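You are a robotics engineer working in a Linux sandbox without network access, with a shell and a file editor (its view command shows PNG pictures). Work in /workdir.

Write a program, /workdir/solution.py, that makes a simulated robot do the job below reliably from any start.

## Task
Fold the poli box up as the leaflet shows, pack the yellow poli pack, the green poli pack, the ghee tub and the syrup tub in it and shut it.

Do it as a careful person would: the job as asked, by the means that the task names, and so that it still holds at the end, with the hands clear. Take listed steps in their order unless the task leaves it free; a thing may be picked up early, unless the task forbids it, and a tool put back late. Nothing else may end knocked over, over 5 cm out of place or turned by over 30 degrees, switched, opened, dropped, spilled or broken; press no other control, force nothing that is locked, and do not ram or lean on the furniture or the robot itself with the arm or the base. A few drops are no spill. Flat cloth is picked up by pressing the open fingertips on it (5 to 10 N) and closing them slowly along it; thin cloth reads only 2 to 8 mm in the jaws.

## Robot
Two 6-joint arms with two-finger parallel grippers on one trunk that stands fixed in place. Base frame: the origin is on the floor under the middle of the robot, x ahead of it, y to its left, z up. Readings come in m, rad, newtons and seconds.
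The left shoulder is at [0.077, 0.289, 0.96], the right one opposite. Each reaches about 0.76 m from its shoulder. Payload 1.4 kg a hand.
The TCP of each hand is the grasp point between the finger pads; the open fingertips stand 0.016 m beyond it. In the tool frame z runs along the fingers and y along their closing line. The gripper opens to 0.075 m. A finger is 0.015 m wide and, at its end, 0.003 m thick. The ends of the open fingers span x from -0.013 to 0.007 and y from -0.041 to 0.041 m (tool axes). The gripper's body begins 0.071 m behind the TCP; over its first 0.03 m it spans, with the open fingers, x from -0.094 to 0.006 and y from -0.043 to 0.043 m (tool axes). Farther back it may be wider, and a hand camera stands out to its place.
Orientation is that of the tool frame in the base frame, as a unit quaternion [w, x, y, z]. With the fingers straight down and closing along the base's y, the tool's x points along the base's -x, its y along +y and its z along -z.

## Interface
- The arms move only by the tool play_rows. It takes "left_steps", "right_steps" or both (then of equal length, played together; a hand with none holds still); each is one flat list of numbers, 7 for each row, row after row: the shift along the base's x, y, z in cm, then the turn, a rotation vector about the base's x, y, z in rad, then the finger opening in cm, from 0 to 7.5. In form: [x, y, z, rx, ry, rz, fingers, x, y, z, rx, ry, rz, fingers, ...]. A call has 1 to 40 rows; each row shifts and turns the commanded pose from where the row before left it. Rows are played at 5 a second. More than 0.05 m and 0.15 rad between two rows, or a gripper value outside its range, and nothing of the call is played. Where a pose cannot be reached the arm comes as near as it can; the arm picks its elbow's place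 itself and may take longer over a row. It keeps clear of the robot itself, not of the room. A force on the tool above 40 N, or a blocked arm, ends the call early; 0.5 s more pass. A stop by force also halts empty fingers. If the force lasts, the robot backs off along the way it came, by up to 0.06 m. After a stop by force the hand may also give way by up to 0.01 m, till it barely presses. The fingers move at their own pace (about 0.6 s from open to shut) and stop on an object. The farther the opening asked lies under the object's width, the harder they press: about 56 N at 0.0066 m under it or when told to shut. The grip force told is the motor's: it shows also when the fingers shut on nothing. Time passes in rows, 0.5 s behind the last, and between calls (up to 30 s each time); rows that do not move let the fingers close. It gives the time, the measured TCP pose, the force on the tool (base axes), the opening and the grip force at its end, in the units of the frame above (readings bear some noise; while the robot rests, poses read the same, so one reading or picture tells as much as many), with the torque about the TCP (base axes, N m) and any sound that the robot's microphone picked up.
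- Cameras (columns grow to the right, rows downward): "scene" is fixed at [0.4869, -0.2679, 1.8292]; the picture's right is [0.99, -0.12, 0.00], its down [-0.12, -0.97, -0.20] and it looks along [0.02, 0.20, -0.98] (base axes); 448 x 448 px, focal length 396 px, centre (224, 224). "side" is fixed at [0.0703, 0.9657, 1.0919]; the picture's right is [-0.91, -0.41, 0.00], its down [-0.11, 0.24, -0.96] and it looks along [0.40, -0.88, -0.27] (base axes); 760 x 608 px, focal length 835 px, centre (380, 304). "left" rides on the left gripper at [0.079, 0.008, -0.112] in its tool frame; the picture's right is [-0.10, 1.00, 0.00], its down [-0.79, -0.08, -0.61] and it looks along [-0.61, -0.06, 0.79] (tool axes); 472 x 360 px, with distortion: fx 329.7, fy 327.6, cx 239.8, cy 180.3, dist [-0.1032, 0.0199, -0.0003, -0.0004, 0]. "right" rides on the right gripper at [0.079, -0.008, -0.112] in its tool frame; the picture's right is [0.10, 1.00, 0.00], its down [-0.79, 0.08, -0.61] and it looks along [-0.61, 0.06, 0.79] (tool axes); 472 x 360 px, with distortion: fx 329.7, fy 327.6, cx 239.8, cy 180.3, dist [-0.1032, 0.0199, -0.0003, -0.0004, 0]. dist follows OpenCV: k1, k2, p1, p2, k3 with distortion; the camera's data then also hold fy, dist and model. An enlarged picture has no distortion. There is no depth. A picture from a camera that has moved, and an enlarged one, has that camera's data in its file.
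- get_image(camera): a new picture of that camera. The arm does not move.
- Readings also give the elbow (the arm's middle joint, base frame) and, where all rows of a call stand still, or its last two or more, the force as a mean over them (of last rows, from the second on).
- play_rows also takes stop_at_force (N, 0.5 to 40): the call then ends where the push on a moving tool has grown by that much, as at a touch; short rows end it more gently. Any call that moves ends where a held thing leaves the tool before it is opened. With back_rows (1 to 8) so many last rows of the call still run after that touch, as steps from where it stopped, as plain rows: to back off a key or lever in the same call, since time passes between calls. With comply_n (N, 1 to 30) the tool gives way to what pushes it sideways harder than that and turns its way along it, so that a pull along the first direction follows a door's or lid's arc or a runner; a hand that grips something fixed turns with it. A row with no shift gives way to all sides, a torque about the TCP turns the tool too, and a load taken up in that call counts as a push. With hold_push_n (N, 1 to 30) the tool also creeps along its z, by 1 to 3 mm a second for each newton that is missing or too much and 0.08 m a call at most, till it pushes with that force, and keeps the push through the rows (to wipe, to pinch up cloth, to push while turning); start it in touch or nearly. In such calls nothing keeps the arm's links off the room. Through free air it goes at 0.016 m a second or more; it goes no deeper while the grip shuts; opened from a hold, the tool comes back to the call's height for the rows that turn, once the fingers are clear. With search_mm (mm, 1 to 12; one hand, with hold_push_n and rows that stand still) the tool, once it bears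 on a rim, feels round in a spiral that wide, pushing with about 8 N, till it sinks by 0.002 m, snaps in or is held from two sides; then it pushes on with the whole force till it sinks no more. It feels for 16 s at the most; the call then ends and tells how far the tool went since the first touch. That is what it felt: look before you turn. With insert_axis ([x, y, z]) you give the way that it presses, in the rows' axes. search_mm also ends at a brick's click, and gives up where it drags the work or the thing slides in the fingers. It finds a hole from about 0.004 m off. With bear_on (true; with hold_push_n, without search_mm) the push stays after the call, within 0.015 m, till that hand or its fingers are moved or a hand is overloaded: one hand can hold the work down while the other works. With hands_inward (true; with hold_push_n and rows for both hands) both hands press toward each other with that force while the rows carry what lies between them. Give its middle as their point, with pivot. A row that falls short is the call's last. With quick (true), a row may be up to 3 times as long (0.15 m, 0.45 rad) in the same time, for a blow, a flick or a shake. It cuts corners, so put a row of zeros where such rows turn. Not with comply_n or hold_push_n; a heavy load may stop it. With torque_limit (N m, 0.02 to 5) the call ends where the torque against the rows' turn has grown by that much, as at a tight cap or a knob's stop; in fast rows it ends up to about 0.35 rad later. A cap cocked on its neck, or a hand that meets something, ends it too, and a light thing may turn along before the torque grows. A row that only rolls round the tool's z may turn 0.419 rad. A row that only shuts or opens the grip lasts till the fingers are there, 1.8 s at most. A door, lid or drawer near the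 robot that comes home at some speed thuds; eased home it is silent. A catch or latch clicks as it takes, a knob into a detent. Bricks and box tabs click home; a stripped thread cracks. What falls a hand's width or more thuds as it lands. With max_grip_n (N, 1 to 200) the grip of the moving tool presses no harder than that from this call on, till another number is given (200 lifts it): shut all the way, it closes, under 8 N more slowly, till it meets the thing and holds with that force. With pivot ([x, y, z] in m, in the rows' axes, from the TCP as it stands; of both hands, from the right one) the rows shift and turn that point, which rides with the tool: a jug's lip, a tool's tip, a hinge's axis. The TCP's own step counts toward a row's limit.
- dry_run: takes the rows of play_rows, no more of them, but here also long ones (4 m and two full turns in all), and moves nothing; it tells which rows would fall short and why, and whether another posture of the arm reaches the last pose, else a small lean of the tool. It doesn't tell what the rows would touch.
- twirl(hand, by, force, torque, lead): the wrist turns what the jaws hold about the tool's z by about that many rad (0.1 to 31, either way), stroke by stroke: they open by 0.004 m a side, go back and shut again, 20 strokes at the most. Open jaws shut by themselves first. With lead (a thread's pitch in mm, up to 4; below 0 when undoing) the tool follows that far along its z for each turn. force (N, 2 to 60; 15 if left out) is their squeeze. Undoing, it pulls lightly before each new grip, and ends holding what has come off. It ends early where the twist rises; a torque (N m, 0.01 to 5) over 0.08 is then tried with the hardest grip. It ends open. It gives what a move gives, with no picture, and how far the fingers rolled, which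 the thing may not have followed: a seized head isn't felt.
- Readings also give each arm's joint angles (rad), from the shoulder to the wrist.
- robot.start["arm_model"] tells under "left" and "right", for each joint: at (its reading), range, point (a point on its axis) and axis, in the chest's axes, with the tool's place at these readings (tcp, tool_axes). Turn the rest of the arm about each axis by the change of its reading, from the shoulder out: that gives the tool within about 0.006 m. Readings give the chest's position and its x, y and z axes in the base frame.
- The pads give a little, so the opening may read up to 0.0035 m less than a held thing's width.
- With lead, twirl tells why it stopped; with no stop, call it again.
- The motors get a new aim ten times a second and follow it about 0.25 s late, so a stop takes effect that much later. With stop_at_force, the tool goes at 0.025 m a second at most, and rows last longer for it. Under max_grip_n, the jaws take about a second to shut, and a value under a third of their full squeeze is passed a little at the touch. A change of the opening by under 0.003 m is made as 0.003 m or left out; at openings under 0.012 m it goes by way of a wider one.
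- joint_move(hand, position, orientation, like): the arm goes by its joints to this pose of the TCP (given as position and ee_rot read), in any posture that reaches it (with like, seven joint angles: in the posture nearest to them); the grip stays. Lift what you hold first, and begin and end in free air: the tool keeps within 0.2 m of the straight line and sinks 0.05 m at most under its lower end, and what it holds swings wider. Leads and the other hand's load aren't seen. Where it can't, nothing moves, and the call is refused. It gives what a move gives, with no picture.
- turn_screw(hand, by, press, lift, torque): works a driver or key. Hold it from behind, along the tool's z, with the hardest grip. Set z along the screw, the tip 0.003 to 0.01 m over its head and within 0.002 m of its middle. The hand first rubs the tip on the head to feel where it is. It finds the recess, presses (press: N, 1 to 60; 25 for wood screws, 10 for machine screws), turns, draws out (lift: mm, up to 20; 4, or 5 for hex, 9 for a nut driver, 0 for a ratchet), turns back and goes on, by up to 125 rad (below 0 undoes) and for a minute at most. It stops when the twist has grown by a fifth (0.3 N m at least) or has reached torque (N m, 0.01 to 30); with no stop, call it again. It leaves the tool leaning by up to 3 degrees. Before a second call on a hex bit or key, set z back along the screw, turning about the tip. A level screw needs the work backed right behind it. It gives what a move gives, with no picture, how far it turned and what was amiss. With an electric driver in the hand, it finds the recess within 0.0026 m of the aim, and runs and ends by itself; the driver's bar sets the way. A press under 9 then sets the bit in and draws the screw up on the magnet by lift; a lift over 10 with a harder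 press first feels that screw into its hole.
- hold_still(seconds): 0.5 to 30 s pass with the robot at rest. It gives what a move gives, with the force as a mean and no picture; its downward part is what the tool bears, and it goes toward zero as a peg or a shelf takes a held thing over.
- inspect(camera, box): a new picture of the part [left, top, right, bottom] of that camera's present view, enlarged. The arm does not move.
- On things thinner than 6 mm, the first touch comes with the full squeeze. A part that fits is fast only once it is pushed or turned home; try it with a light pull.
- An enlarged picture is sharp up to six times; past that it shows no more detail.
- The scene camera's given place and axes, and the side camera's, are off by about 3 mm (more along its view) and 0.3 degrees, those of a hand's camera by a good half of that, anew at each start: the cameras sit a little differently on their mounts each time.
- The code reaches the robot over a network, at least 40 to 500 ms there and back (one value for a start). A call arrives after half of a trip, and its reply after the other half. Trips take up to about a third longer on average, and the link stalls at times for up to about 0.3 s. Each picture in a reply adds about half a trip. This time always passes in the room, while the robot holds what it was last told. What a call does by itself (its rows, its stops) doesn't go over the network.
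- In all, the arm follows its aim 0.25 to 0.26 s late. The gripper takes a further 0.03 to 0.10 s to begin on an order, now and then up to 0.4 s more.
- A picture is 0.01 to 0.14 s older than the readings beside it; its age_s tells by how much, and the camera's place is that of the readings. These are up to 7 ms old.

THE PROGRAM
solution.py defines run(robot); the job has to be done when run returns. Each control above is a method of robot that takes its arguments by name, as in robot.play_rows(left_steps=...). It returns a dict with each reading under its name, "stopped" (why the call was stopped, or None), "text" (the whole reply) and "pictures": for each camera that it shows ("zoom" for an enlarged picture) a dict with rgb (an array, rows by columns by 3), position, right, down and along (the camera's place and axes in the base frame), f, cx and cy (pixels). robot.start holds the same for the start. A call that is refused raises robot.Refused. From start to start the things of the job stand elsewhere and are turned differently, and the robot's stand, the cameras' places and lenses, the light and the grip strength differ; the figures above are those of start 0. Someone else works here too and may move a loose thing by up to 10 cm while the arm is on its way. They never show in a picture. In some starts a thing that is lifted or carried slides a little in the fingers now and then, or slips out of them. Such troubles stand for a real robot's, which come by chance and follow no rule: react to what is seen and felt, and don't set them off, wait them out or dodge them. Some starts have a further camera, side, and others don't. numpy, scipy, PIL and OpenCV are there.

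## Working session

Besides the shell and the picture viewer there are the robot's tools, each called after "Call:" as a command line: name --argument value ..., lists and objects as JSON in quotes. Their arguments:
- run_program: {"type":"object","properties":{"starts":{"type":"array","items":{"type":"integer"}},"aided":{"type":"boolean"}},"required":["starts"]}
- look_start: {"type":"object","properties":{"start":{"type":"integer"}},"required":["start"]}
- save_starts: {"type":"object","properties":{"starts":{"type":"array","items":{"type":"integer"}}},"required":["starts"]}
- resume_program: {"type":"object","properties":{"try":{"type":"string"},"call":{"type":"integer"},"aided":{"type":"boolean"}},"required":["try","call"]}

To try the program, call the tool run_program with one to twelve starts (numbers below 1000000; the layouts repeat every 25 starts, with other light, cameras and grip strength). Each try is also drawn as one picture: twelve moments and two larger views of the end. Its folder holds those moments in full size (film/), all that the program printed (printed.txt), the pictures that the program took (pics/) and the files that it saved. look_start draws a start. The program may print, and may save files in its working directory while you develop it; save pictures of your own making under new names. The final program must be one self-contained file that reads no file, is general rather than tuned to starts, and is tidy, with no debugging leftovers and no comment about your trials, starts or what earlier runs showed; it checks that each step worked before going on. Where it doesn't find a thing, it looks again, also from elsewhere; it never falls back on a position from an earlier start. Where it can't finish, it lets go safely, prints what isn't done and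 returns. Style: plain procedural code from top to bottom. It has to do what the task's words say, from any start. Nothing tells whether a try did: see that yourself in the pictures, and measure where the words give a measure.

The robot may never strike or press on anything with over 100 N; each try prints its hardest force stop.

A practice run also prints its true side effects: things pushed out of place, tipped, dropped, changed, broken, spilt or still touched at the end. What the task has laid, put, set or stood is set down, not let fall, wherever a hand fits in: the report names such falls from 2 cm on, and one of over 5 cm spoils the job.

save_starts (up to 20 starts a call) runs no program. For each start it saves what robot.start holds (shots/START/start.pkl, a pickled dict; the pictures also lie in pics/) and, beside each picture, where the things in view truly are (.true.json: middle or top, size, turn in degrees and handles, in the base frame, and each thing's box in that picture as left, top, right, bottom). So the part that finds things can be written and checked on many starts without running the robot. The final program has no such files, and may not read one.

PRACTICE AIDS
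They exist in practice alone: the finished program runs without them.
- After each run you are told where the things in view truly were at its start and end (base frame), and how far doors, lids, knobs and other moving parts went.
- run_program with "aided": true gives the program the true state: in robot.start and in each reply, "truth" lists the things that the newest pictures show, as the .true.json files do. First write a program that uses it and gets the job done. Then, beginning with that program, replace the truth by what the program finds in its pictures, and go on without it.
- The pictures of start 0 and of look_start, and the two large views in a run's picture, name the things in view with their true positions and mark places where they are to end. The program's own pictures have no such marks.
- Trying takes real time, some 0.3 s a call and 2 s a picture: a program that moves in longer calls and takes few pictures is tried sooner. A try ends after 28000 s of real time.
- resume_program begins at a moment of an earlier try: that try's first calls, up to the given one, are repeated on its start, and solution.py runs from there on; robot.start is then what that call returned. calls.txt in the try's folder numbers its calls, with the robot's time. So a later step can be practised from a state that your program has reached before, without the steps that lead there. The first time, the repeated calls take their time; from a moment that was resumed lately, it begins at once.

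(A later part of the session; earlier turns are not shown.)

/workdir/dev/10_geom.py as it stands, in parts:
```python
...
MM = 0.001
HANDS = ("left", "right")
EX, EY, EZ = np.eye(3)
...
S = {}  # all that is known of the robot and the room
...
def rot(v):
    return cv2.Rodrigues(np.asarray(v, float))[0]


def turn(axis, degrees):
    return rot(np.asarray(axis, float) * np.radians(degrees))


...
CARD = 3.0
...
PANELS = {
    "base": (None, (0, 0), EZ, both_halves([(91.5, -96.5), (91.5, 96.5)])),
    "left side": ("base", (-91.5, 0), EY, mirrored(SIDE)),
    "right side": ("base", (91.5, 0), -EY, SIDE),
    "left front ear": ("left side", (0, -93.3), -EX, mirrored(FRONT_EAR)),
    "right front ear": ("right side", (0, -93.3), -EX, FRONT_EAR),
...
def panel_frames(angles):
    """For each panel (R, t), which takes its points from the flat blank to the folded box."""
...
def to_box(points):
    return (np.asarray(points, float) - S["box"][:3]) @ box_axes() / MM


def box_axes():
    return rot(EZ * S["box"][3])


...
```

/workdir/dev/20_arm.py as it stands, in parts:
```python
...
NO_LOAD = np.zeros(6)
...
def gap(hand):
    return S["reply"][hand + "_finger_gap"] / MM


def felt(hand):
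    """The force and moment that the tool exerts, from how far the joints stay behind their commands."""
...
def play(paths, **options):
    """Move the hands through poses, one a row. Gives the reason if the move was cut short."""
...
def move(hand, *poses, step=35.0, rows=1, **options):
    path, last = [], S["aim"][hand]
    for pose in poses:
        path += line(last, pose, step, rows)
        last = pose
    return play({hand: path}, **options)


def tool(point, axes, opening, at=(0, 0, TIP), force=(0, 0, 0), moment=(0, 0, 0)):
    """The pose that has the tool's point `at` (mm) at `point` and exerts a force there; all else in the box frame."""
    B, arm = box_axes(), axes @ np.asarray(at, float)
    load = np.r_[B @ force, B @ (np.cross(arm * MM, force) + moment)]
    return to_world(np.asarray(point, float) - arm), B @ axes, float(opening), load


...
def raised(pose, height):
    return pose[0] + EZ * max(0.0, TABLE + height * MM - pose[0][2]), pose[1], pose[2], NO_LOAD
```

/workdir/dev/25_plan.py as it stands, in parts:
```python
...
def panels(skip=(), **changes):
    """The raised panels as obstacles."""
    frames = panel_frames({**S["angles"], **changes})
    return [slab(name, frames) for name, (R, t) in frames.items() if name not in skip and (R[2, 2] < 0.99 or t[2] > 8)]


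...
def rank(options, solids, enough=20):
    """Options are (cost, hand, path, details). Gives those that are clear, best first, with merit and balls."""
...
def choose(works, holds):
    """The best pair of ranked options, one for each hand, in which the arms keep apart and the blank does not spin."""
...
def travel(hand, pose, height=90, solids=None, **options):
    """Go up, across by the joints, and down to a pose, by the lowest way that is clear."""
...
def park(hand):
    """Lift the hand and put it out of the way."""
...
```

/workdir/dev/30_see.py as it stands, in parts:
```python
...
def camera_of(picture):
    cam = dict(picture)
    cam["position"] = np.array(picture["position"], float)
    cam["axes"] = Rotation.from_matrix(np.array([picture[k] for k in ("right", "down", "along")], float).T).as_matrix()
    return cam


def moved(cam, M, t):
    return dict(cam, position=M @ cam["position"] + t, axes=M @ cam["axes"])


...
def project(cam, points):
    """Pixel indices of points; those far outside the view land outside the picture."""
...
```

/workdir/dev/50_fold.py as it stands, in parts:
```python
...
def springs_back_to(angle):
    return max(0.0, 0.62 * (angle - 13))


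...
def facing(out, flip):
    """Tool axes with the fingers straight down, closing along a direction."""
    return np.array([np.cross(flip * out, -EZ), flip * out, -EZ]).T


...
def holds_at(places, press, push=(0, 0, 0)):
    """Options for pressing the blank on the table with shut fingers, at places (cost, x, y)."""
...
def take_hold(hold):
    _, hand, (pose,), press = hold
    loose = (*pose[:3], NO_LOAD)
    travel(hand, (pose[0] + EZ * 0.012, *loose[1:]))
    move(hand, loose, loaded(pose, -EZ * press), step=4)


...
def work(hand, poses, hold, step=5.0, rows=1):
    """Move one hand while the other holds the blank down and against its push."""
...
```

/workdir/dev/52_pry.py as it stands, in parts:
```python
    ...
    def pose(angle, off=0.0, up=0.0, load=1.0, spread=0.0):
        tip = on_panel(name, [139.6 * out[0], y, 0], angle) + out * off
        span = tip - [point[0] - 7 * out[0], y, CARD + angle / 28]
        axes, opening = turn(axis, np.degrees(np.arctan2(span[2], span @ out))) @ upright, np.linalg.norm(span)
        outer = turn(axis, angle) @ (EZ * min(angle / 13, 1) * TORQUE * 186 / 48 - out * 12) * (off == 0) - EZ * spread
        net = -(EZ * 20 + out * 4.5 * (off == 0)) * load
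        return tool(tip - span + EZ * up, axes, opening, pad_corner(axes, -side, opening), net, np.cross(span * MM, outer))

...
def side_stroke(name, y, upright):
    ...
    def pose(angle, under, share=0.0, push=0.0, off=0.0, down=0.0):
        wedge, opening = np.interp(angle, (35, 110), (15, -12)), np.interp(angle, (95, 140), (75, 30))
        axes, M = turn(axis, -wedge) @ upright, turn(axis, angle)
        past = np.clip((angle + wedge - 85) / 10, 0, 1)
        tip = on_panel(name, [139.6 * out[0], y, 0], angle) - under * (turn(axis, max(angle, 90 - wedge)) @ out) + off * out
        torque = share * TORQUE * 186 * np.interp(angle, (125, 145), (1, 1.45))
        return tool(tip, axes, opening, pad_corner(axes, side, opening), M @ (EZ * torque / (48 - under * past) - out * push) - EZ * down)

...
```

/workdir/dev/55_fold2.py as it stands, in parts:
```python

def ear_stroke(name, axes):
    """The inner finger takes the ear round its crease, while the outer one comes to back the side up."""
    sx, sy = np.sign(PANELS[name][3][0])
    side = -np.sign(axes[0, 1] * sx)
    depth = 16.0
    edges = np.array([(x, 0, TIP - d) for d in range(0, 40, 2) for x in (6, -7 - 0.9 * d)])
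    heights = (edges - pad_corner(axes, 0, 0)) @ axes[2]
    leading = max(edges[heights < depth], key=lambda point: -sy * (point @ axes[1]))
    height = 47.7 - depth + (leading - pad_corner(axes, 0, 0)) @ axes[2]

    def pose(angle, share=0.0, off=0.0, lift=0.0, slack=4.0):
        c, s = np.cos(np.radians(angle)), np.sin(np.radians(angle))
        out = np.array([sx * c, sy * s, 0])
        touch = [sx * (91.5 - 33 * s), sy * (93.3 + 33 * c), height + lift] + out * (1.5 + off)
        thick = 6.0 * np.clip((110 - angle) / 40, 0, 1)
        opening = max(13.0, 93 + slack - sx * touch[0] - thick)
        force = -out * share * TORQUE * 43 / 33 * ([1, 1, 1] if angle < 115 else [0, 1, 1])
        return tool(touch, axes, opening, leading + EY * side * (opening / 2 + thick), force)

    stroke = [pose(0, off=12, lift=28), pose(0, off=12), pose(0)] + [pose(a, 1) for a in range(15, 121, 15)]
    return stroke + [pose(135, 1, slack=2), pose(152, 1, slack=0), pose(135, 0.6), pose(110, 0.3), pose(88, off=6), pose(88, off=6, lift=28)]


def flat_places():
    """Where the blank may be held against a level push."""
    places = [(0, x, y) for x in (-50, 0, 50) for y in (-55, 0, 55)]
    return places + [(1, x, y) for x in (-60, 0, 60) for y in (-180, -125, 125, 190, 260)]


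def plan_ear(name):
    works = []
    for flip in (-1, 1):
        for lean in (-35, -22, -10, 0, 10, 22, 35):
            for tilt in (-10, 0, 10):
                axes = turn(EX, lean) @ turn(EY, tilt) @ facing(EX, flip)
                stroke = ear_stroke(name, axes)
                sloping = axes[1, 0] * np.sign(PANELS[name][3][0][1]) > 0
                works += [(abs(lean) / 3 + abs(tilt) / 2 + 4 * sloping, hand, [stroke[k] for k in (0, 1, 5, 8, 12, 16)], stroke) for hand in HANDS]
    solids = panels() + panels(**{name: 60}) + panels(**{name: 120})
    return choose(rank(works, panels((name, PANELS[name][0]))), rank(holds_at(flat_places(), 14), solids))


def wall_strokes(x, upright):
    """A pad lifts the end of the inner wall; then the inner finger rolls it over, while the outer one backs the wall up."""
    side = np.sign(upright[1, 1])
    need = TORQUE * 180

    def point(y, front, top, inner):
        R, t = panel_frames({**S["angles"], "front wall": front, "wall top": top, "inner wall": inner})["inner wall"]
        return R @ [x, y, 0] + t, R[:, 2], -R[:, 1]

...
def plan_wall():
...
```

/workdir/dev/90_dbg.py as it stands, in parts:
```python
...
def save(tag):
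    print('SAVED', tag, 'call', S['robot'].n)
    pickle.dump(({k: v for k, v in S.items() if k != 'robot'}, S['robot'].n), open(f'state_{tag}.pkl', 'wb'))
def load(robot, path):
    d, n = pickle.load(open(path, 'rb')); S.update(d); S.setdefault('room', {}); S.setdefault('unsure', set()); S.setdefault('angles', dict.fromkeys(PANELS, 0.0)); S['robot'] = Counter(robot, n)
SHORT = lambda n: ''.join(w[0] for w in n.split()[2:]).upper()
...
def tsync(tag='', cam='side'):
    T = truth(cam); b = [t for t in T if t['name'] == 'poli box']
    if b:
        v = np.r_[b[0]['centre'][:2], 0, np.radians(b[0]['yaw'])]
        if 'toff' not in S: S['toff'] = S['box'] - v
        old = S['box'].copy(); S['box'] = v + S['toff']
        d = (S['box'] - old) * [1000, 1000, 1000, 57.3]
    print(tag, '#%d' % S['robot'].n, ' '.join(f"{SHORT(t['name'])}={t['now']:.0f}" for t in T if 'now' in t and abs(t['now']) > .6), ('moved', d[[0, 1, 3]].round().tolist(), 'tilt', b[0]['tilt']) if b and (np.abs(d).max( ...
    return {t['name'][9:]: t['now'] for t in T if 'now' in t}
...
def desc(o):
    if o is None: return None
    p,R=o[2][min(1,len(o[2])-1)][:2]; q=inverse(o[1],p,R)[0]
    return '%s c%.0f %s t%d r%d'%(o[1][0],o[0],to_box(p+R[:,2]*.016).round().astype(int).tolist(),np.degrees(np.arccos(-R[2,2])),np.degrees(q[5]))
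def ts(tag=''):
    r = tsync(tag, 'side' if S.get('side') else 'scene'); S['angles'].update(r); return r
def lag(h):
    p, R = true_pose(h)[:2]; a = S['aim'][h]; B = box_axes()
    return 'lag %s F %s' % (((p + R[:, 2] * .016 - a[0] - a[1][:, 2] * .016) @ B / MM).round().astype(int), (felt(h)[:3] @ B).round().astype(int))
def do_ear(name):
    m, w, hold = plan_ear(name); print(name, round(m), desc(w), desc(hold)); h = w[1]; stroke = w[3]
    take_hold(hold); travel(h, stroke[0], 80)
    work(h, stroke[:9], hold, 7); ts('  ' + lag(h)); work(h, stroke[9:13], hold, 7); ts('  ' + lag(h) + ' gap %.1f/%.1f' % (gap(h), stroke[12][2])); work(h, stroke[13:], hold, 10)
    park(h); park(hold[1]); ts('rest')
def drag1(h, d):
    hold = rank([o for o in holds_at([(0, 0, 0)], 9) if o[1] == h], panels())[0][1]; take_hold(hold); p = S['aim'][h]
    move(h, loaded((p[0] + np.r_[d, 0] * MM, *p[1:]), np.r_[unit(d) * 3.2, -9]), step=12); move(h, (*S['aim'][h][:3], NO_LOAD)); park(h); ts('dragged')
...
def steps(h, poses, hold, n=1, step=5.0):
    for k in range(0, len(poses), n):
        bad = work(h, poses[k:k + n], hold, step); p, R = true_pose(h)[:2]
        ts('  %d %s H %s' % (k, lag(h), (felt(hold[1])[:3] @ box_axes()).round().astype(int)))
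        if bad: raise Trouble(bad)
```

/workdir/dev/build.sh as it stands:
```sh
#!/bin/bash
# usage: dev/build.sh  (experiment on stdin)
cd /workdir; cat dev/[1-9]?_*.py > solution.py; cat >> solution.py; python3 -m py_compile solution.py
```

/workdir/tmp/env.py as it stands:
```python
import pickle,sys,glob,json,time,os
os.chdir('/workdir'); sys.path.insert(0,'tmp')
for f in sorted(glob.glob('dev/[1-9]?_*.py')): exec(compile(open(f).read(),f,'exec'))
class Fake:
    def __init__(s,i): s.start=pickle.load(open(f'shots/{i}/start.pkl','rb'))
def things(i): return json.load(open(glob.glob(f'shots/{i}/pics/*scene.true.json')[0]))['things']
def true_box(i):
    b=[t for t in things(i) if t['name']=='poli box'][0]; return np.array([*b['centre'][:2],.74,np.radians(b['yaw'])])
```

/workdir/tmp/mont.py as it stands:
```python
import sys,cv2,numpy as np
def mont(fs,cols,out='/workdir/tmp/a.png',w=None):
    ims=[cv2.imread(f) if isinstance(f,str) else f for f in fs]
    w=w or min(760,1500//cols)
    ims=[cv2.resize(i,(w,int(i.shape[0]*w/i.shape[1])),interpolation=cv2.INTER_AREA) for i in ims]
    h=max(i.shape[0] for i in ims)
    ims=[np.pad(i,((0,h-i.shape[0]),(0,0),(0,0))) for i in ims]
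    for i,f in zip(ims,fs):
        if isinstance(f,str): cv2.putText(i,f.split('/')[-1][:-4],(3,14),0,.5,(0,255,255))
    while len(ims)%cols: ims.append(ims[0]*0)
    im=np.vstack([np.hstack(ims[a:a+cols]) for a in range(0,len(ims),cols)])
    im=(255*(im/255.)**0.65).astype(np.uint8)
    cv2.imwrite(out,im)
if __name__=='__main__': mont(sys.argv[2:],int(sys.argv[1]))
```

View /workdir/tmp/a.png

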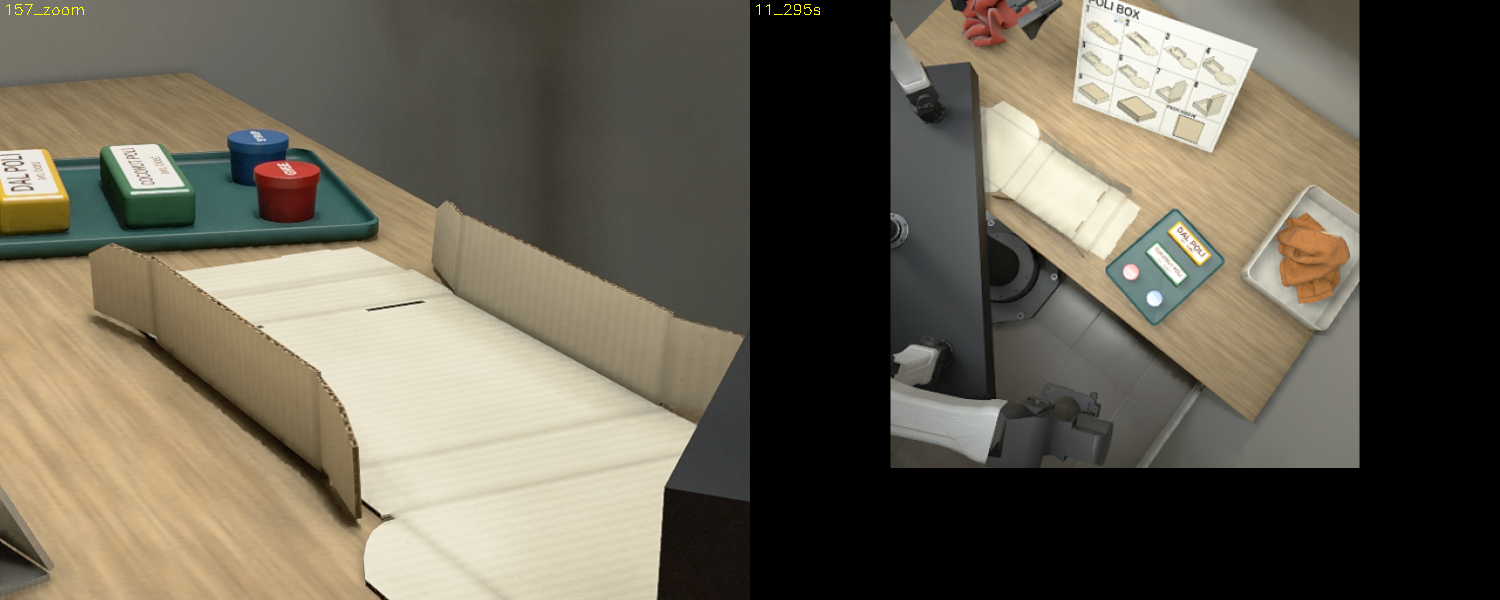

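```bash
cd /workdir; python3 - <<'E'
s=open('dev/52_pry.py').read()
s=s.replace("np.interp(angle, (125, 145), (1, 1.45))","np.interp(angle, (40, 70, 135, 150), (1, 0.8, 0.8, 1.3))")
open('dev/52_pry.py','w').write(s)
s=open('dev/55_fold2.py').read()
s=s.replace('''    stroke = [pose(0, off=12, lift=28), pose(0, off=12), pose(0)] + [pose(a, 1) for a in range(15, 121, 15)]
''','''    rest = S["angles"][name]
    stroke = [pose(rest, off=12, lift=28), pose(rest, off=12), pose(rest)] + [pose(a, 1) for a in np.linspace(rest + 15, 120, 8)]
''')
open('dev/55_fold2.py','w').write(s)
open('dev/53_drag.py','w').write('''

def plan_drag(target):
    """A hand and a place on a standing side by which the box can be brought to a new pose."""
    works = []
    for name in ("left side", "right side"):
        if S["angles"][name] > 60:
            for y in (-55, -20, 20, 55):
                for flip in (-1, 1):
                    for lean in (-35, -18, 0, 18, 35):
                        axes = turn(EX, lean) @ facing(EX, flip)
                        grip = tool((PANELS[name][1][0], y, 28), axes, 30)
                        path = [raised(grip, 85), grip] + [carried(grip, S["box"] + (target - S["box"]) * s) for s in (0.33, 0.67, 1)]
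                        path.append(raised(path[-1], 85))
                        works += [(abs(lean) / 5 + abs(y) / 30, hand, path, name) for hand in HANDS]
    ranked = rank(works, [])
    return (*ranked[0][:2], None) if ranked else (-np.inf, None, None)


def carried(pose, box):
    """Where a pose that keeps its place on the box is when the box has been moved."""
    M = rot(EZ * (box[3] - S["box"][3]))
    return box[:3] + M @ (pose[0] - S["box"][:3]), M @ pose[1], *pose[2:]


def drag(option, target):
    _, hand, (above, grip, *_), _ = option
    travel(hand, above)
    move(hand, grip, step=10)
    shut = (*grip[:2], 0.0, NO_LOAD)
    play({hand: [shut] * 4})
    print('  pinch', gap(hand))
    move(hand, *[carried(shut, S["box"] + (target - S["box"]) * s) for s in np.linspace(0, 1, 9)[1:]], step=12)
    end = carried(grip, target)
    S["box"] = target
    play({hand: [end] * 4})
    move(hand, raised(end, 85), step=12)
''')
E
cat > tmp/t2.py <<'E'
exec(open('/workdir/tmp/env.py').read())
load(None,'/workdir/runs/049_start0/state_r.pkl')
b0=S['box'].copy(); print(b0*1000,S['angles'])
for d in ([0,0,0],[40,-20,-15],[30,-40,-30],[40,-40,0]):
  S['box']=b0; tg=b0+[d[0]*MM,d[1]*MM,0,np.radians(d[2])]; m,w,h=plan_drag(tg); print(d,'drag',m,desc(w)); S['box']=tg
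  A=dict(S['angles'])
  for n in ('right front ear','left front ear','right back ear','left back ear'): t=time.time(); m,w,h=plan_ear(n); print(' ',round(m) if w else m,desc(w),desc(h),round(time.time()-t,1)); S['angles'][n]=88
  m,w,h=plan_wall(); print(' ',m,desc(w),desc(h)); S['angles']=A
E
python3 tmp/t2.py
```

```text
[358.1  80.2 738.7 846.8] {'base': 0.0, 'left side': 88.1, 'right side': 85.9, 'left front ear': -18.5, 'right front ear': -12.4, 'left back ear': -24.9, 'right back ear': -12.4, 'front wall': 0.1, 'wall top': -0.0, 'inner wall': -0.0, 'back wall': -0.0, 'lid': 0.0, 'left lid wing': 0.0, 'right lid wing': 0.0, 'lid flap': 0.0}
[0, 0, 0] drag 19.333333333333332 l c1 [-92, -20, 28] t0 r7
  58 l c7 [124, -134, 34] t21 r-17 r c2 [-60, -180, 5] t0 r84 0.4
  68 r c0 [-127, -126, 32] t0 r68 l c2 [50, 55, 5] t0 r-82 0.6
  61 l c4 [124, 142, 32] t0 r-30 r c3 [-60, -125, 6] t21 r-6 0.4
  -inf None None 0.4
  58.29166666666667 r c7 [6, -161, 4] t22 r-14 l c4 [0, 35, 6] t21 r-90
[40, -20, -15] drag 19.333333333333332 l c1 [-92, -20, 28] t0 r7
  52 l c12 [124, -138, 35] t35 r-26 r c4 [0, -180, 6] t21 r35 0.4
  69 r c0 [-127, -126, 32] t0 r80 l c1 [50, 55, 5] t0 r-40 0.6
  61 l c4 [124, 142, 32] t0 r-43 r c2 [-60, -125, 5] t0 r84 0.4
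  -inf None None 0.4
  62.375 r c3 [6, -161, 3] t10 r-5 l c4 [0, 35, 7] t35 r-7
[30, -40, -30] drag 19.333333333333332 l c1 [-92, -20, 28] t0 r7
  58 r c8 [124, -129, 35] t14 r93 l c3 [0, 55, 6] t21 r82 0.4
  69 r c0 [-127, -126, 32] t0 r99 l c1 [50, 55, 5] t0 r-40 0.6
  60 l c4 [124, 142, 32] t0 r-54 r c3 [-60, -125, 6] t21 r-7 0.4
  30 l c12 [-133, 143, 35] t14 r-23 r c3 [60, -125, 6] t21 r-5 0.4
  63.458333333333336 r c3 [6, -161, 3] t10 r6 l c3 [0, 35, 6] t22 r40
[40, -40, 0] drag 19.333333333333332 l c1 [-92, -20, 28] t0 r7
  52 l c12 [124, -138, 35] t35 r-14 r c4 [0, -180, 6] t21 r36 0.4
  69 r c0 [-127, -126, 32] t0 r60 l c1 [50, 55, 5] t0 r-40 0.5
  62 l c4 [124, 142, 32] t0 r-25 r c3 [0, -55, 6] t21 r41 0.4
  -inf None None 0.4
  57.44759535380691 r c8 [-14, -161, 4] t22 r-21 l c4 [0, 10, 8] t46 r0
```

```bash
cd /workdir; python3 - <<'E'
s=open('dev/90_dbg.py').read()
s=s.replace("""ts('  %d %s H %s' % (k, lag(h), (felt(hold[1])[:3] @ box_axes()).round().astype(int)))""","""ts('  %d %s g%.0f/%.0f' % (k, lag(h), gap(h), S['aim'][h][2]))""")
s=s.replace("""if 'now' in t and abs(t['now']) > .6), ('moved'""","""if 'now' in t and abs(t['now'] - S['angles'][t['name'][9:]]) > .9), ('moved'""")
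s=s.replace("""' '.join(f"{SHORT(t['name'])}={t['now']:.0f}" for t in T if 'now' in t and abs(t['now'] - S""","""' '.join(f"{SHORT(t['name'])}={t['now']:.0f}" for t in T if 'now' in t and t['name'][9:] in PANELS and abs(t['now'] - S""")
s=s.replace("""    r = tsync(tag, 'side' if S.get('side') else 'scene'); S['angles'].update(r); return r""","""    r = tsync(tag, cam or ('side' if S.get('side') else 'scene')); S['angles'].update({k: v for k, v in r.items() if k in PANELS}); return r""").replace("def ts(tag=''):","def ts(tag='', cam=None):")
open('dev/90_dbg.py','w').write(s)
E
cat > /tmp/e.py <<'E'
def run(robot):
    load(robot,'/workdir/runs/049_start0/state_r.pkl')
    for name in ('right front ear','left front ear','right back ear'):
        m, w, hold = plan_ear(name); print(name, round(m), desc(w), desc(hold)); h = w[1]; stroke = w[3]
        take_hold(hold); travel(h, stroke[0], 80); work(h, stroke[:3], hold, 7)
        steps(h, stroke[3:13], hold, 2, 7); work(h, stroke[13:], hold, 10)
        park(h); park(hold[1]); ts('rest'); ts('rest','scene')
    save('ears')
E
dev/build.sh < /tmp/e.py
```

```text
(no output)
```

Call:
resume_program --try "049_start0" --call 123 --aided true

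```text
start 0: the program ran to its end; ended at 435 s after 57 calls; force stops 0; side effects: none; picture: runs/050_start0/film.png
truly, at the start (base frame, m): poli box middle [0.373, 0.09, 0.741], turned 49.0 degrees; poli pack middle [0.678, -0.099, 0.757], turned -55.0 degrees; poli box inside top [0.372, 0.091, 0.743], turned 49.0 degrees; poli pack middle [0.612, -0.145, 0.757], turned -55.0 degrees; ghee tub middle [0.516, -0.156, 0.759], turned -55.0 degrees; syrup tub middle [0.568, -0.23, 0.759], turned -55.0 degrees; poli box back wall middle [0.282, 0.17, 0.741], turned to -0.0 degrees (shut 90.0, open 0.0); poli box left side middle [0.297, 0.003, 0.741], turned to 0.0 degrees (shut 90.0, open 0.0); poli box left back ear middle [0.207, 0.082, 0.741], turned to 0.0 degrees (shut 90.0, open 0.0); poli box right side middle [0.449, 0.178, 0.741], turned to 0.0 degrees (shut 90.0, open 0.0); poli box right back ear middle [0.358, 0.256, 0.741], turned to 0.0 degrees (shut 90.0, open 0.0); poli box front wall middle [0.464, 0.011, 0.741], turned to -0.0 degrees (shut 90.0, open 0.0); poli box left front ear middle [0.39, -0.077, 0.741], turned to -0.0 degrees (shut 90.0, open 0.0); poli box lid middle [0.195, 0.245, 0.741], turned to 0.0 degrees (shut 90.0, open 0.0); poli box wall top middle [0.485, -0.007, 0.741], turned to -0.0 degrees (shut 90.0, open 0.0); poli box left lid wing middle [0.123, 0.168, 0.741], turned to 0.0 degrees (shut 90.0, open 0.0)
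truly, at the end (base frame, m): poli box middle [0.333, 0.077, 0.742], turned 55.0 degrees; poli pack middle [0.678, -0.099, 0.757], turned -55.0 degrees; poli box inside top [0.332, 0.078, 0.743], turned 55.0 degrees; poli pack middle [0.612, -0.145, 0.757], turned -55.0 degrees; ghee tub middle [0.516, -0.156, 0.759], turned -55.0 degrees; syrup tub middle [0.568, -0.23, 0.759], turned -55.0 degrees; poli box right back ear middle [0.297, 0.231, 0.763], turned to -12.8 degrees (shut 90.0, open 0.0); poli box right lid wing middle [0.2, 0.302, 0.742], turned to 0.0 degrees (shut 90.0, open 0.0); poli box right side middle [0.391, 0.157, 0.765], turned to 72.5 degrees (shut 90.0, open 0.0); box leaflet middle [0.642, 0.335, 0.873], turned -29.0 degrees; poli box lid middle [0.141, 0.214, 0.741], turned to 0.0 degrees (shut 90.0, open 0.0); poli box back wall middle [0.235, 0.147, 0.741], turned to 0.0 degrees (shut 90.0, open 0.0); red napkin middle [0.187, 0.652, 0.755], its own corners [[0.184, 0.608, 0.741], [0.102, 0.61, 0.747], [0.122, 0.673, 0.743], [0.32, 0.649, 0.741]], 33% lying open; poli box lid flap middle [0.051, 0.278, 0.741], turned to 0.0 degrees (shut 90.0, open 0.0); poli box right front ear middle [0.471, 0.075, 0.771], turned to 46.8 degrees (shut 90.0, open 0.0); poli box left front ear middle [0.376, -0.034, 0.768], turned to 79.1 degrees (shut 90.0, open 0.0)
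truly, parts that move: poli box back wall turns from 90 (shut) to 0 (open) degrees: -0 at the start, -0 to 0.6 on the way, 0 at the end; poli box left side turns from 90 (shut) to 0 (open) degrees: 0 at the start, 0 to 152.7 on the way, 84.4 at the end; poli box left back ear turns from 90 (shut) to 0 (open) degrees: 0 at the start, -51.2 to 0 on the way, -24.8 at the end; poli box right side turns from 90 (shut) to 0 (open) degrees: 0 at the start, 0 to 147.4 on the way, 72.5 at the end; poli box right back ear turns from 90 (shut) to 0 (open) degrees: 0 at the start, -29.5 to 0.1 on the way, -12.8 at the end; poli box front wall turns from 90 (shut) to 0 (open) degrees: -0 at the start, -3.1 to 0.2 on the way, -0 at the end; poli box left front ear turns from 90 (shut) to 0 (open) degrees: -0 at the start, -47.5 to 149 on the way, 79.1 at the end; poli box lid turns from 90 (shut) to 0 (open) degrees: 0 at the start, -0.1 to 0 on the way, 0 at the end
right front ear 58 l c7 [124, -134, 34] t21 r-17 r c2 [-60, -180, 5] t0 r84
  0 lag [-9 -1 -1] F [-1  2  0] g13/13 #129 RFE=22 RS=94 LS=85 
  2 lag [ 1 -8  3] F [-2  8  0] g25/25 #131 RFE=28 IW=1 WT=1 FW=-3 RS=99 ('moved', [-2.0, -1.0, 0.0], 'tilt', 1)
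  4 lag [  6 -11   5] F [0 3 0] g35/35 #133 RFE=33 RS=98 ('moved', [-12.0, -7.0, 4.0], 'tilt', 1)
  6 lag [  1 -12   6] F [-1  8 -1] g35/35 #135 RFE=68 WT=-0 FW=-0 RS=92 ('moved', [-4.0, -2.0, 1.0], 'tilt', 0)
  8 lag [ -3 -15   9] F [ 0  7 -2] g18/18 #137 RFE=91 RS=84 
rest #141 RS=86 RFE=47 
rest #142  
left front ear 67 r c0 [-127, -126, 32] t0 r62 l c3 [50, 0, 6] t21 r-39
  0 lag [10  0  3] F [ 2 -1  0] g13/13 #148 LFE=24 LS=92 
  2 lag [ 2 -6  4] F [ 2  3 -1] g23/24 #150 LFE=36 LS=93 
  4 lag [2 4 3] F [ 1  0 -1] g34/34 #152 LFE=91 LS=90 
  6 lag [1 6 0] F [-3  2  0] g35/35 #154 LFE=126 
  8 lag [ 3 -2  1] F [0 1 0] g19/18 #156 LFE=149 LS=89 
rest #160 LFE=79 ('moved', [-7.0, 5.0, 1.0], 'tilt', 0)
rest #161  
right back ear 48 l c16 [124, 178, 35] t35 r-14 r c1 [-60, -180, 5] t0 r0
  0 lag [-4 -6  8] F [ 0  3 -6] g13/13 #167 FW=-1 
  2 lag [-4  2  8] F [ 0  1 -2] g25/25 #169 RBE=-8 RS=83 
  4 lag [-1  1  7] F [ 0  0 -2] g35/35 #171 RBE=-16 RS=80 
  6 lag [-2  5 10] F [ 0  2 -2] g35/35 #173 RS=78 
  8 lag [ 0 12 13] F [ 0 -2 -2] g18/18 #175 RS=86 
rest #179 RBE=-13 RS=72 
rest #180  
SAVED ears call 180
```

```bash
cd /workdir
python3 - <<'E'
s=open('dev/55_fold2.py').read()
a=s.index('def ear_stroke'); b=s.index('def flat_places'); s=s[:a]+'''def pinching(name, tip, way, flip, opening=0.0, back=0.0, **angles):
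    """The pose that has a panel between the fingers; they point `way` degrees from the flat blank's X."""
    R, t = panel_frames({**S["angles"], **angles})[name]
    z = turn(EZ, way) @ EX
    axes = np.array([np.cross(flip * EZ, z), flip * EZ, z]).T
    return tool(R @ ([*tip, CARD / 2] - back * z) + t, R @ axes, opening)


def ear_stroke(name, flip, lean, end):
    """The fingers take the ear from above and turn it about its crease, while the side leans out a little."""
    sx, sy = np.sign(PANELS[name][3][0])
    side, rest = PANELS[name][0], S["angles"][name]
    tip = sx * 121, sy * (93.3 + (42 if flip * sx * sy < 0 else 33))

    def pose(angle, opening=0.0, back=0.0):
        return pinching(name, tip, 90 + sx * 90 + lean, flip, opening, back, **{name: angle, side: 88})

    last = springs_back_to(end)
    return ([pose(rest, 40, 35), pose(rest, 40), pose(rest)], [pose(a) for a in np.linspace(rest, end, 13)[1:]],
            [pose(a) for a in np.linspace(end, last, 7)[1:]], [pose(last, 30), pose(last, 30, 35)])


'''+s[b:]
a=s.index('def plan_ear'); b=s.index('def wall_strokes'); s=s[:a]+'''def plan_ear(name):
    works = []
    for end in (158, 130, 100, 70):
        if springs_back_to(end) > S["angles"][name] + 15 or end > 150:
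            for flip in (-1, 1):
                for lean in (-15, 0, 15):
                    come, fold, _, go = strokes = ear_stroke(name, flip, lean, end)
                    keys = come[:2] + fold[1::2] + go[1:]
                    works += [(abs(lean) / 3 + (end < 150) * (15 + abs(end - 100) / 5), hand, keys, strokes) for hand in HANDS]
    solids = panels() + panels(**{name: 60}) + panels(**{name: 120})
    return choose(rank(works, panels((name, PANELS[name][0]))), rank(holds_at(flat_places(), 8), solids))


'''+s[b:]
open('dev/55_fold2.py','w').write(s)
s=open('dev/90_dbg.py').read()
a=s.index('def do_ear'); b=s.index('def drag1'); s=s[:a]+'''def do_ear(name):
    m, w, hold = plan_ear(name); print(name, m, desc(w), desc(hold)); h = w[1]; come, fold, back, go = w[3]
    take_hold(hold); travel(h, come[0], 80); move(h, come[1], step=8); play({h: [come[2]] * 4}); ts('  g%.1f' % gap(h))
    move(h, *fold, step=10); ts('  ' + lag(h)); move(h, *back, step=10); play({h: [go[0]] * 3}); move(h, go[1], step=12)
    park(h); park(hold[1]); ts('rest'); ts('rest', 'scene')
'''+s[b:]
open('dev/90_dbg.py','w').write(s)
E
python3 tmp/t2.py; python3 - <<'E'
exec(open('/workdir/tmp/env.py').read())
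load(None,'/workdir/runs/049_start0/state_r.pkl')
for n in ('right front ear','left back ear'):
  for flip in (-1,1):
    p=ear_stroke(n,flip,0,150)[0][1]; print(n,flip,to_box(p[0]),p[1][:,0]@box_axes())
E
```

```text
[358.1  80.2 738.7 846.8] {'base': 0.0, 'left side': 88.1, 'right side': 85.9, 'left front ear': -18.5, 'right front ear': -12.4, 'left back ear': -24.9, 'right back ear': -12.4, 'front wall': 0.1, 'wall top': -0.0, 'inner wall': -0.0, 'back wall': -0.0, 'lid': 0.0, 'left lid wing': 0.0, 'right lid wing': 0.0, 'lid flap': 0.0}
[0, 0, 0] drag 19.333333333333332 l c1 [-92, -20, 28] t0 r7
  41 l c26 [100, -126, 31] t14 r-2 r c3 [0, 0, 6] t21 r-35 0.6
  62 r c5 [-103, -125, 31] t14 r94 l c2 [60, 125, 5] t0 r-80 0.6
  49 l c20 [102, 134, 31] t14 r-32 r c1 [-60, -180, 5] t0 r0 0.5
  -inf None None 0.5
  58.29166666666667 r c7 [6, -161, 4] t22 r-14 l c4 [0, 35, 6] t21 r-90
[40, -20, -15] drag 19.333333333333332 l c1 [-92, -20, 28] t0 r7
  -inf None None 0.5
  68 r c0 [-103, -125, 31] t1 r100 l c2 [0, 190, 5] t0 r-38 0.6
  63 l c5 [102, 134, 31] t14 r-46 r c1 [-60, -180, 5] t0 r0 0.5
  -inf None None 0.4
  62.375 r c3 [6, -161, 3] t10 r-5 l c4 [0, 35, 7] t35 r-7
[30, -40, -30] drag 19.333333333333332 l c1 [-92, -20, 28] t0 r7
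  -inf None None 0.5
  64 r c5 [-103, -125, 31] t15 r110 l c1 [0, 190, 5] t0 r0 0.7
  69 l c0 [102, 134, 31] t1 r-64 r c1 [-60, -180, 5] t0 r0 0.5
  -inf None None 0.5
  63.458333333333336 r c3 [6, -161, 3] t10 r6 l c3 [0, 35, 6] t22 r40
[40, -40, 0] drag 19.333333333333332 l c1 [-92, -20, 28] t0 r7
  -inf None None 0.4
  68 r c0 [-103, -125, 31] t1 r79 l c2 [60, 190, 5] t0 r-38 0.5
  54 l c15 [102, 134, 31] t1 r-33 r c1 [-50, 0, 5] t0 r41 0.5
  -inf None None 0.5
  57.44759535380691 r c8 [-14, -161, 4] t22 r-21 l c4 [0, 10, 8] t46 r0
right front ear -1 [ 100.2 -125.5   46.7] [-0.2  1.   0. ]
right front ear 1 [ 102.1 -134.3   46.7] [ 0.2 -1.  -0. ]
left back ear -1 [-107.   123.2   46.5] [ 0.4 -0.9  0. ]
left back ear 1 [-110.8  131.4   46.4] [-0.4  0.9 -0. ]
```

```bash
cd /workdir; cat > /tmp/e.py <<'E'
def run(robot):
    load(robot,'/workdir/runs/049_start0/state_r.pkl')
    for name in ('right front ear','left front ear','right back ear'):
        for k in range(2):
            if S['angles'][name] < 78: do_ear(name)
    save('ears')
E
dev/build.sh < /tmp/e.py
```

```text
(no output)
```

Call:
resume_program --try "049_start0" --call 123 --aided true

```text
start 0: the program ran to its end; ended at 520 s after 75 calls; force stops 0; side effects: none; picture: runs/051_start0/film.png
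truly, at the start (base frame, m): poli box middle [0.373, 0.09, 0.741], turned 49.0 degrees; poli pack middle [0.678, -0.099, 0.757], turned -55.0 degrees; poli box inside top [0.372, 0.091, 0.743], turned 49.0 degrees; poli pack middle [0.612, -0.145, 0.757], turned -55.0 degrees; ghee tub middle [0.516, -0.156, 0.759], turned -55.0 degrees; syrup tub middle [0.568, -0.23, 0.759], turned -55.0 degrees; poli box back wall middle [0.282, 0.17, 0.741], turned to -0.0 degrees (shut 90.0, open 0.0); poli box left side middle [0.297, 0.003, 0.741], turned to 0.0 degrees (shut 90.0, open 0.0); poli box left back ear middle [0.207, 0.082, 0.741], turned to 0.0 degrees (shut 90.0, open 0.0); poli box right side middle [0.449, 0.178, 0.741], turned to 0.0 degrees (shut 90.0, open 0.0); poli box right back ear middle [0.358, 0.256, 0.741], turned to 0.0 degrees (shut 90.0, open 0.0); poli box front wall middle [0.464, 0.011, 0.741], turned to -0.0 degrees (shut 90.0, open 0.0); poli box left front ear middle [0.39, -0.077, 0.741], turned to -0.0 degrees (shut 90.0, open 0.0); poli box lid middle [0.195, 0.245, 0.741], turned to 0.0 degrees (shut 90.0, open 0.0); poli box wall top middle [0.485, -0.007, 0.741], turned to -0.0 degrees (shut 90.0, open 0.0); poli box left lid wing middle [0.123, 0.168, 0.741], turned to 0.0 degrees (shut 90.0, open 0.0)
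truly, at the end (base frame, m): poli box middle [0.359, 0.08, 0.742], turned 49.0 degrees; poli pack middle [0.678, -0.099, 0.757], turned -55.0 degrees; poli box inside top [0.358, 0.082, 0.743], turned 49.0 degrees; poli pack middle [0.612, -0.145, 0.757], turned -55.0 degrees; ghee tub middle [0.516, -0.156, 0.759], turned -55.0 degrees; syrup tub middle [0.568, -0.23, 0.759], turned -55.0 degrees; poli box right lid wing middle [0.249, 0.318, 0.742], turned to 0.0 degrees (shut 90.0, open 0.0); poli box right back ear middle [0.326, 0.199, 0.767], turned to 69.0 degrees (shut 90.0, open 0.0); poli box lid middle [0.181, 0.236, 0.741], turned to 0.2 degrees (shut 90.0, open 0.0); box leaflet middle [0.642, 0.335, 0.873], turned -29.0 degrees; poli box right side middle [0.42, 0.15, 0.766], turned to 86.4 degrees (shut 90.0, open 0.0); poli box back wall middle [0.268, 0.16, 0.742], turned to -0.2 degrees (shut 90.0, open 0.0); poli box lid flap middle [0.098, 0.309, 0.742], turned to 0.0 degrees (shut 90.0, open 0.0); red napkin middle [0.187, 0.652, 0.755], its own corners [[0.184, 0.608, 0.741], [0.102, 0.61, 0.747], [0.122, 0.673, 0.743], [0.32, 0.649, 0.741]], 33% lying open; poli box left back ear middle [0.202, 0.08, 0.765], turned to -24.7 degrees (shut 90.0, open 0.0); poli box left lid wing middle [0.109, 0.159, 0.742], turned to 0.0 degrees (shut 90.0, open 0.0)
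truly, parts that move: poli box back wall turns from 90 (shut) to 0 (open) degrees: -0 at the start, -0.4 to 0.8 on the way, -0.2 at the end; poli box left side turns from 90 (shut) to 0 (open) degrees: 0 at the start, 0 to 88.3 on the way, 88.2 at the end; poli box left back ear turns from 90 (shut) to 0 (open) degrees: 0 at the start, -24.9 to 0 on the way, -24.7 at the end; poli box right side turns from 90 (shut) to 0 (open) degrees: 0 at the start, 0 to 89.7 on the way, 86.4 at the end; poli box right back ear turns from 90 (shut) to 0 (open) degrees: 0 at the start, -12.4 to 129.2 on the way, 69 at the end; poli box front wall turns from 90 (shut) to 0 (open) degrees: -0 at the start, -1.9 to 0.2 on the way, 0 at the end; poli box left front ear turns from 90 (shut) to 0 (open) degrees: -0 at the start, -18.9 to 156.9 on the way, 84.2 at the end; poli box lid turns from 90 (shut) to 0 (open) degrees: 0 at the start, 0 to 0.2 on the way, 0.2 at the end
right front ear 41.0 l c26 [100, -126, 31] t14 r-2 r c3 [0, 0, 6] t21 r-35
  g2.0 #129 LS=85 RS=88 
  lag [-3 -2  2] F [ 0  2 -1] #131 RFE=69 
rest #137 RS=86 
rest #138  
right front ear 66.0 l c0 [53, -108, 32] t1 r94 r c4 [-60, -180, 6] t21 r34
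  g0.0 #144 RFE=26 
  lag [-2 -1  0] F [-2  8 -1] #146  
rest #152  
rest #153  
left front ear 62.5 r c5 [-103, -125, 31] t14 r96 l c2 [60, 125, 5] t0 r-80
  g2.0 #159 LS=86 
  lag [ 3 -1  4] F [-4  1 -2] #161 LFE=157 LS=88 ('moved', [1.0, 0.0, 1.0], 'tilt', 1)
rest #167  
rest #168  
right back ear 49.0 l c20 [101, 134, 31] t14 r-32 r c1 [-60, -180, 5] t0 r0
  g2.0 #174 LFE=84 RS=88 
  lag [1 0 1] F [ 2  0 -2] #176 RBE=100 
rest #182 RBE=52 RS=86 
rest #183  
right back ear 43.0 l c26 [59, 119, 32] t16 r22 r c1 [-60, -180, 5] t0 r0
  g2.0 #189 RS=88 
  lag [ 1 -1  1] F [ 0  1 -1] #191 RBE=129 IW=1 FW=-2 
rest #197 RBE=69 RS=86 
rest #198  
SAVED ears call 198
```

```bash
cd /workdir
python3 - <<'E'
s=open('dev/90_dbg.py').read()
s=s.replace("""    park(h); park(hold[1]); ts('rest'); ts('rest', 'scene')
""","""    S['angles'][name] = 84
    park(h); park(hold[1]); ts('rest'); ts('rest', 'scene')
""")
open('dev/90_dbg.py','w').write(s)
E
cat > /tmp/e.py <<'E'
def run(robot):
    load(robot,'/workdir/runs/051_start0/state_ears.pkl')
    do_ear('right front ear'); save('ears')
    m, w, hold = plan_wall(); print(round(m), desc(w), desc(hold)); h = w[1]; first, second = w[3]
    take_hold(hold); travel(h, first[0], 60); work(h, first[:6], hold); steps(h, first[6:], hold, 1); save('lift')
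    print(S['angles'])
    steps(h, second, hold, 2); print(S['reply']['text'][-300:])
    move(h, raised(S['aim'][h], 80), step=8); ts('up'); park(h); park(hold[1]); ts('rest'); ts('rest', 'scene'); save('wall')
E
dev/build.sh < /tmp/e.py
```

```text
(no output)
```

Call:
resume_program --try "051_start0" --call 198 --aided true

```text
start 0: the program ran to its end; ended at 655 s after 57 calls; force stops 0; side effects: none; picture: runs/052_start0/film.png
truly, at the start (base frame, m): poli box middle [0.373, 0.09, 0.741], turned 49.0 degrees; poli pack middle [0.678, -0.099, 0.757], turned -55.0 degrees; poli box inside top [0.372, 0.091, 0.743], turned 49.0 degrees; poli pack middle [0.612, -0.145, 0.757], turned -55.0 degrees; ghee tub middle [0.516, -0.156, 0.759], turned -55.0 degrees; syrup tub middle [0.568, -0.23, 0.759], turned -55.0 degrees; poli box back wall middle [0.282, 0.17, 0.741], turned to -0.0 degrees (shut 90.0, open 0.0); poli box left side middle [0.297, 0.003, 0.741], turned to 0.0 degrees (shut 90.0, open 0.0); poli box left back ear middle [0.207, 0.082, 0.741], turned to 0.0 degrees (shut 90.0, open 0.0); poli box right side middle [0.449, 0.178, 0.741], turned to 0.0 degrees (shut 90.0, open 0.0); poli box right back ear middle [0.358, 0.256, 0.741], turned to 0.0 degrees (shut 90.0, open 0.0); poli box front wall middle [0.464, 0.011, 0.741], turned to -0.0 degrees (shut 90.0, open 0.0); poli box left front ear middle [0.39, -0.077, 0.741], turned to -0.0 degrees (shut 90.0, open 0.0); poli box lid middle [0.195, 0.245, 0.741], turned to 0.0 degrees (shut 90.0, open 0.0); poli box wall top middle [0.485, -0.007, 0.741], turned to -0.0 degrees (shut 90.0, open 0.0); poli box left lid wing middle [0.123, 0.168, 0.741],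 turned to 0.0 degrees (shut 90.0, open 0.0)
truly, at the end (base frame, m): poli box middle [0.356, 0.083, 0.741], turned 49.0 degrees; poli pack middle [0.678, -0.099, 0.757], turned -55.0 degrees; poli box inside top [0.355, 0.084, 0.743], turned 49.0 degrees; poli pack middle [0.612, -0.145, 0.757], turned -55.0 degrees; ghee tub middle [0.516, -0.156, 0.759], turned -55.0 degrees; syrup tub middle [0.568, -0.23, 0.759], turned -55.0 degrees; poli box right lid wing middle [0.245, 0.32, 0.742], turned to 0.0 degrees (shut 90.0, open 0.0); poli box right back ear middle [0.324, 0.203, 0.769], turned to 68.8 degrees (shut 90.0, open 0.0); poli box lid middle [0.178, 0.238, 0.742], turned to -0.0 degrees (shut 90.0, open 0.0); poli box right side middle [0.418, 0.154, 0.765], turned to 82.1 degrees (shut 90.0, open 0.0); box leaflet middle [0.642, 0.335, 0.873], turned -29.0 degrees; poli box back wall middle [0.265, 0.162, 0.742], turned to 0.0 degrees (shut 90.0, open 0.0); poli box lid flap middle [0.094, 0.311, 0.741], turned to 0.0 degrees (shut 90.0, open 0.0); red napkin middle [0.187, 0.652, 0.755], its own corners [[0.184, 0.608, 0.741], [0.102, 0.61, 0.747], [0.122, 0.673, 0.743], [0.32, 0.649, 0.741]], 33% lying open; poli box left back ear middle [0.199, 0.082, 0.765], turned to -24.6 degrees (shut 90.0, open 0.0); poli box left lid wing middle [0.106, 0.16, 0.742], turned to 0.0 degrees (shut 90.0, open 0.0)
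truly, parts that move: poli box back wall turns from 90 (shut) to 0 (open) degrees: -0 at the start, -0.4 to 0.8 on the way, 0 at the end; poli box left side turns from 90 (shut) to 0 (open) degrees: 0 at the start, 0 to 88.3 on the way, 87.8 at the end; poli box left back ear turns from 90 (shut) to 0 (open) degrees: 0 at the start, -24.9 to 0 on the way, -24.6 at the end; poli box right side turns from 90 (shut) to 0 (open) degrees: 0 at the start, 0 to 89.7 on the way, 82.1 at the end; poli box right back ear turns from 90 (shut) to 0 (open) degrees: 0 at the start, -12.4 to 129.2 on the way, 68.8 at the end; poli box front wall turns from 90 (shut) to 0 (open) degrees: -0 at the start, -1.9 to 13.7 on the way, -0 at the end; poli box left front ear turns from 90 (shut) to 0 (open) degrees: -0 at the start, -18.9 to 156.9 on the way, 84.3 at the end; poli box lid turns from 90 (shut) to 0 (open) degrees: 0 at the start, -0.1 to 0.2 on the way, -0 at the end
right front ear 42.03676354487826 l c20 [78, -123, 31] t15 r-38 r c0 [-50, 55, 5] t0 r0
  g2.0 #204 FW=0 IW=0 
  lag [-2  2  3] F [-3 10 -2] #206 RFE=100 
rest #212 RS=86 
rest #213  
SAVED ears call 213
58 r c7 [6, -161, 4] t22 r-14 l c4 [0, 35, 6] t21 r-90
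  0 lag [ 0  2 -1] F [-2  8  0] g75/75 #219 IW=3 WT=4 FW=5 RFE=52 
  1 lag [0 5 3] F [-13  12  -4] g75/75 #221 IW=10 WT=11 FW=12 RS=84 
  2 lag [ 0  5 -2] F [-10  10  -3] g75/75 #223 IW=14 WT=21 FW=14 RS=82 
  3 lag [-19  50 -17] F [-10   2  -1] g75/75 #225 FW=-0 WT=9 IW=-2 
  4 lag [-6 26 -3] F [-5  2 -1] g75/75 #227  
  5 lag [4 0 3] F [-11   4  -2] g75/75 #229  
SAVED lift call 229
{'base': 0.0, 'left side': 88.2, 'right side': 82.1, 'left front ear': 84.2, 'right front ear': 52.0, 'left back ear': -24.6, 'right back ear': 68.9, 'front wall': -0.0, 'wall top': 9.3, 'inner wall': -1.6, 'back wall': 0.1, 'lid': -0.0, 'left lid wing': 0.0, 'right lid wing': 0.0, 'lid flap': 0.0}
  0 lag [-3 15 -3] F [-10   4   0] g0/0 #231  
  2 lag [-7 32 -1] F [-10   5  -1] g0/0 #233  
  4 lag [-1 23  4] F [-12   5  -2] g0/0 #235  
  6 lag [-6 21 -2] F [-6  2 -1] g11/11 #237  
  8 lag [-20  33 -13] F [ 1  0 -1] g31/31 #239  
  10 lag [-24  10 -25] F [-5  1 -1] g46/45 #241  
  12 lag [-24   4 -24] F [-3  0 -1] g49/49 #243  
  14 lag [-25   1 -21] F [-8  2 -2] g39/40 #245  
  16 lag [-22   3 -15] F [-7  2 -1] g27/27 #247 LFE=87 
  18 lag [-7  7 -8] F [-5  1  1] g14/14 #249 LFE=84 
 0.429, 1.51, -0.194]
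right_elbow: [0.2239, -0.1521, 1.131]
left joints allow a turn about the tool's z of: [0.349, -1.047]
right joints allow a turn about the tool's z of: [1.92, -0.698]
chest position: [-0.0003, 0.0001, 0.9601]
chest axes: [[1.0, 0.0, 0.0002], [0.0, 1.0, 0.0], [-0.0002, 0.0, 1.0]]
up #251  
rest #254  ('moved', [-3.0, 2.0, 0.0], 'tilt', 0)
rest #255  
SAVED wall call 255
```

```bash
cd /workdir
cat > tmp/t4.py <<'E'
exec(open('/workdir/tmp/env.py').read())
from mont import mont
names=set(); ims=[]
for i in range(25):
    T=[t for f in glob.glob(f'shots/{i}/pics/*.true.json') for t in json.load(open(f))['things']]
    names|={t['name'] for t in T}
    L=[t for t in T if 'leaflet' in t['name']][:1]; R=[t for t in T if 'tray' in t['name']][:1]
    s=Fake(i).start; c=camera_of(s['pictures']['scene'])
    print(i,np.round(c['position']*1000),[(np.round(np.array(t['centre'])*1000).astype(int).tolist(),t['yaw'],t['size']) for t in L+R])
    if L and len(ims)<6:
        t=L[0]; im=cv2.resize(c['rgb'][...,::-1],None,fx=2,fy=2)
        M=turn(EZ,t['yaw']); C=np.array([*t['centre'][:2],.74])
        for a in (-1,1):
          for b in (-1,1):
            for z in (0,.265):
                u=(project(c,C+M@[a*.21,b*.095,z])+.5)*2; cv2.circle(im,tuple(u.astype(int).tolist()),3,(0,0,255) if b<0 else (255,0,0),-1)
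        ims.append(im)
print(names); mont(ims,3)
E
python3 tmp/t4.py
```

```text
0 [ 487. -268. 1829.] []
1 [ 692. -109. 1883.] []
2 [ 388. -195. 1855.] []
3 [  -3. -165. 2190.] []
4 [ 655.  254. 1780.] [([353, -110, 746], -178.0, [0.2, 0.26, 0.012])]
5 [ -25.   36. 2120.] []
6 [ 366. -318. 1799.] []
7 [ 102. -324. 1775.] []
8 [ 292. -392. 1848.] []
9 [ 256. -212. 1877.] []
10 [ 248.  249. 1817.] [([387, -118, 746], 7.0, [0.2, 0.26, 0.012])]
11 [ 133. -189. 1873.] []
12 [ 858.  157. 2204.] []
13 [ 206. -208. 2120.] []
14 [ 390. -467. 1730.] [([491, 452, 873], -30.0, [0.42, 0.193, 0.265])]
15 [ 508.  127. 1812.] []
16 [ 171. -293. 1808.] []
17 [ 479. -298. 1841.] []
18 [ 635.  107. 1777.] [([469, -131, 746], -92.0, [0.2, 0.26, 0.012])]
19 [ 248. -145. 1802.] []
20 [ 151.  -66. 1772.] [([384, -123, 746], -91.0, [0.2, 0.26, 0.012])]
21 [ 288. -204. 1766.] []
22 [ 253. -157. 1901.] []
23 [ 317. -286. 2241.] []
24 [ 370.  -75. 1927.] [([520, -50, 746], -49.0, [0.2, 0.26, 0.012])]
{'poli box back wall', 'poli box right side', 'poli box left back ear', 'ghee tub', 'poli box right front ear', 'poli box right lid wing', 'poli box front wall', 'poli box inside', 'poli box lid flap', 'poli box left side', 'poli box left lid wing', 'box leaflet', 'poli box wall top', 'poli box right back ear', 'poli box', 'poli box lid', 'poli box inner wall', 'poli pack', 'poli box left front ear', 'syrup tub', 'order tray'}
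```

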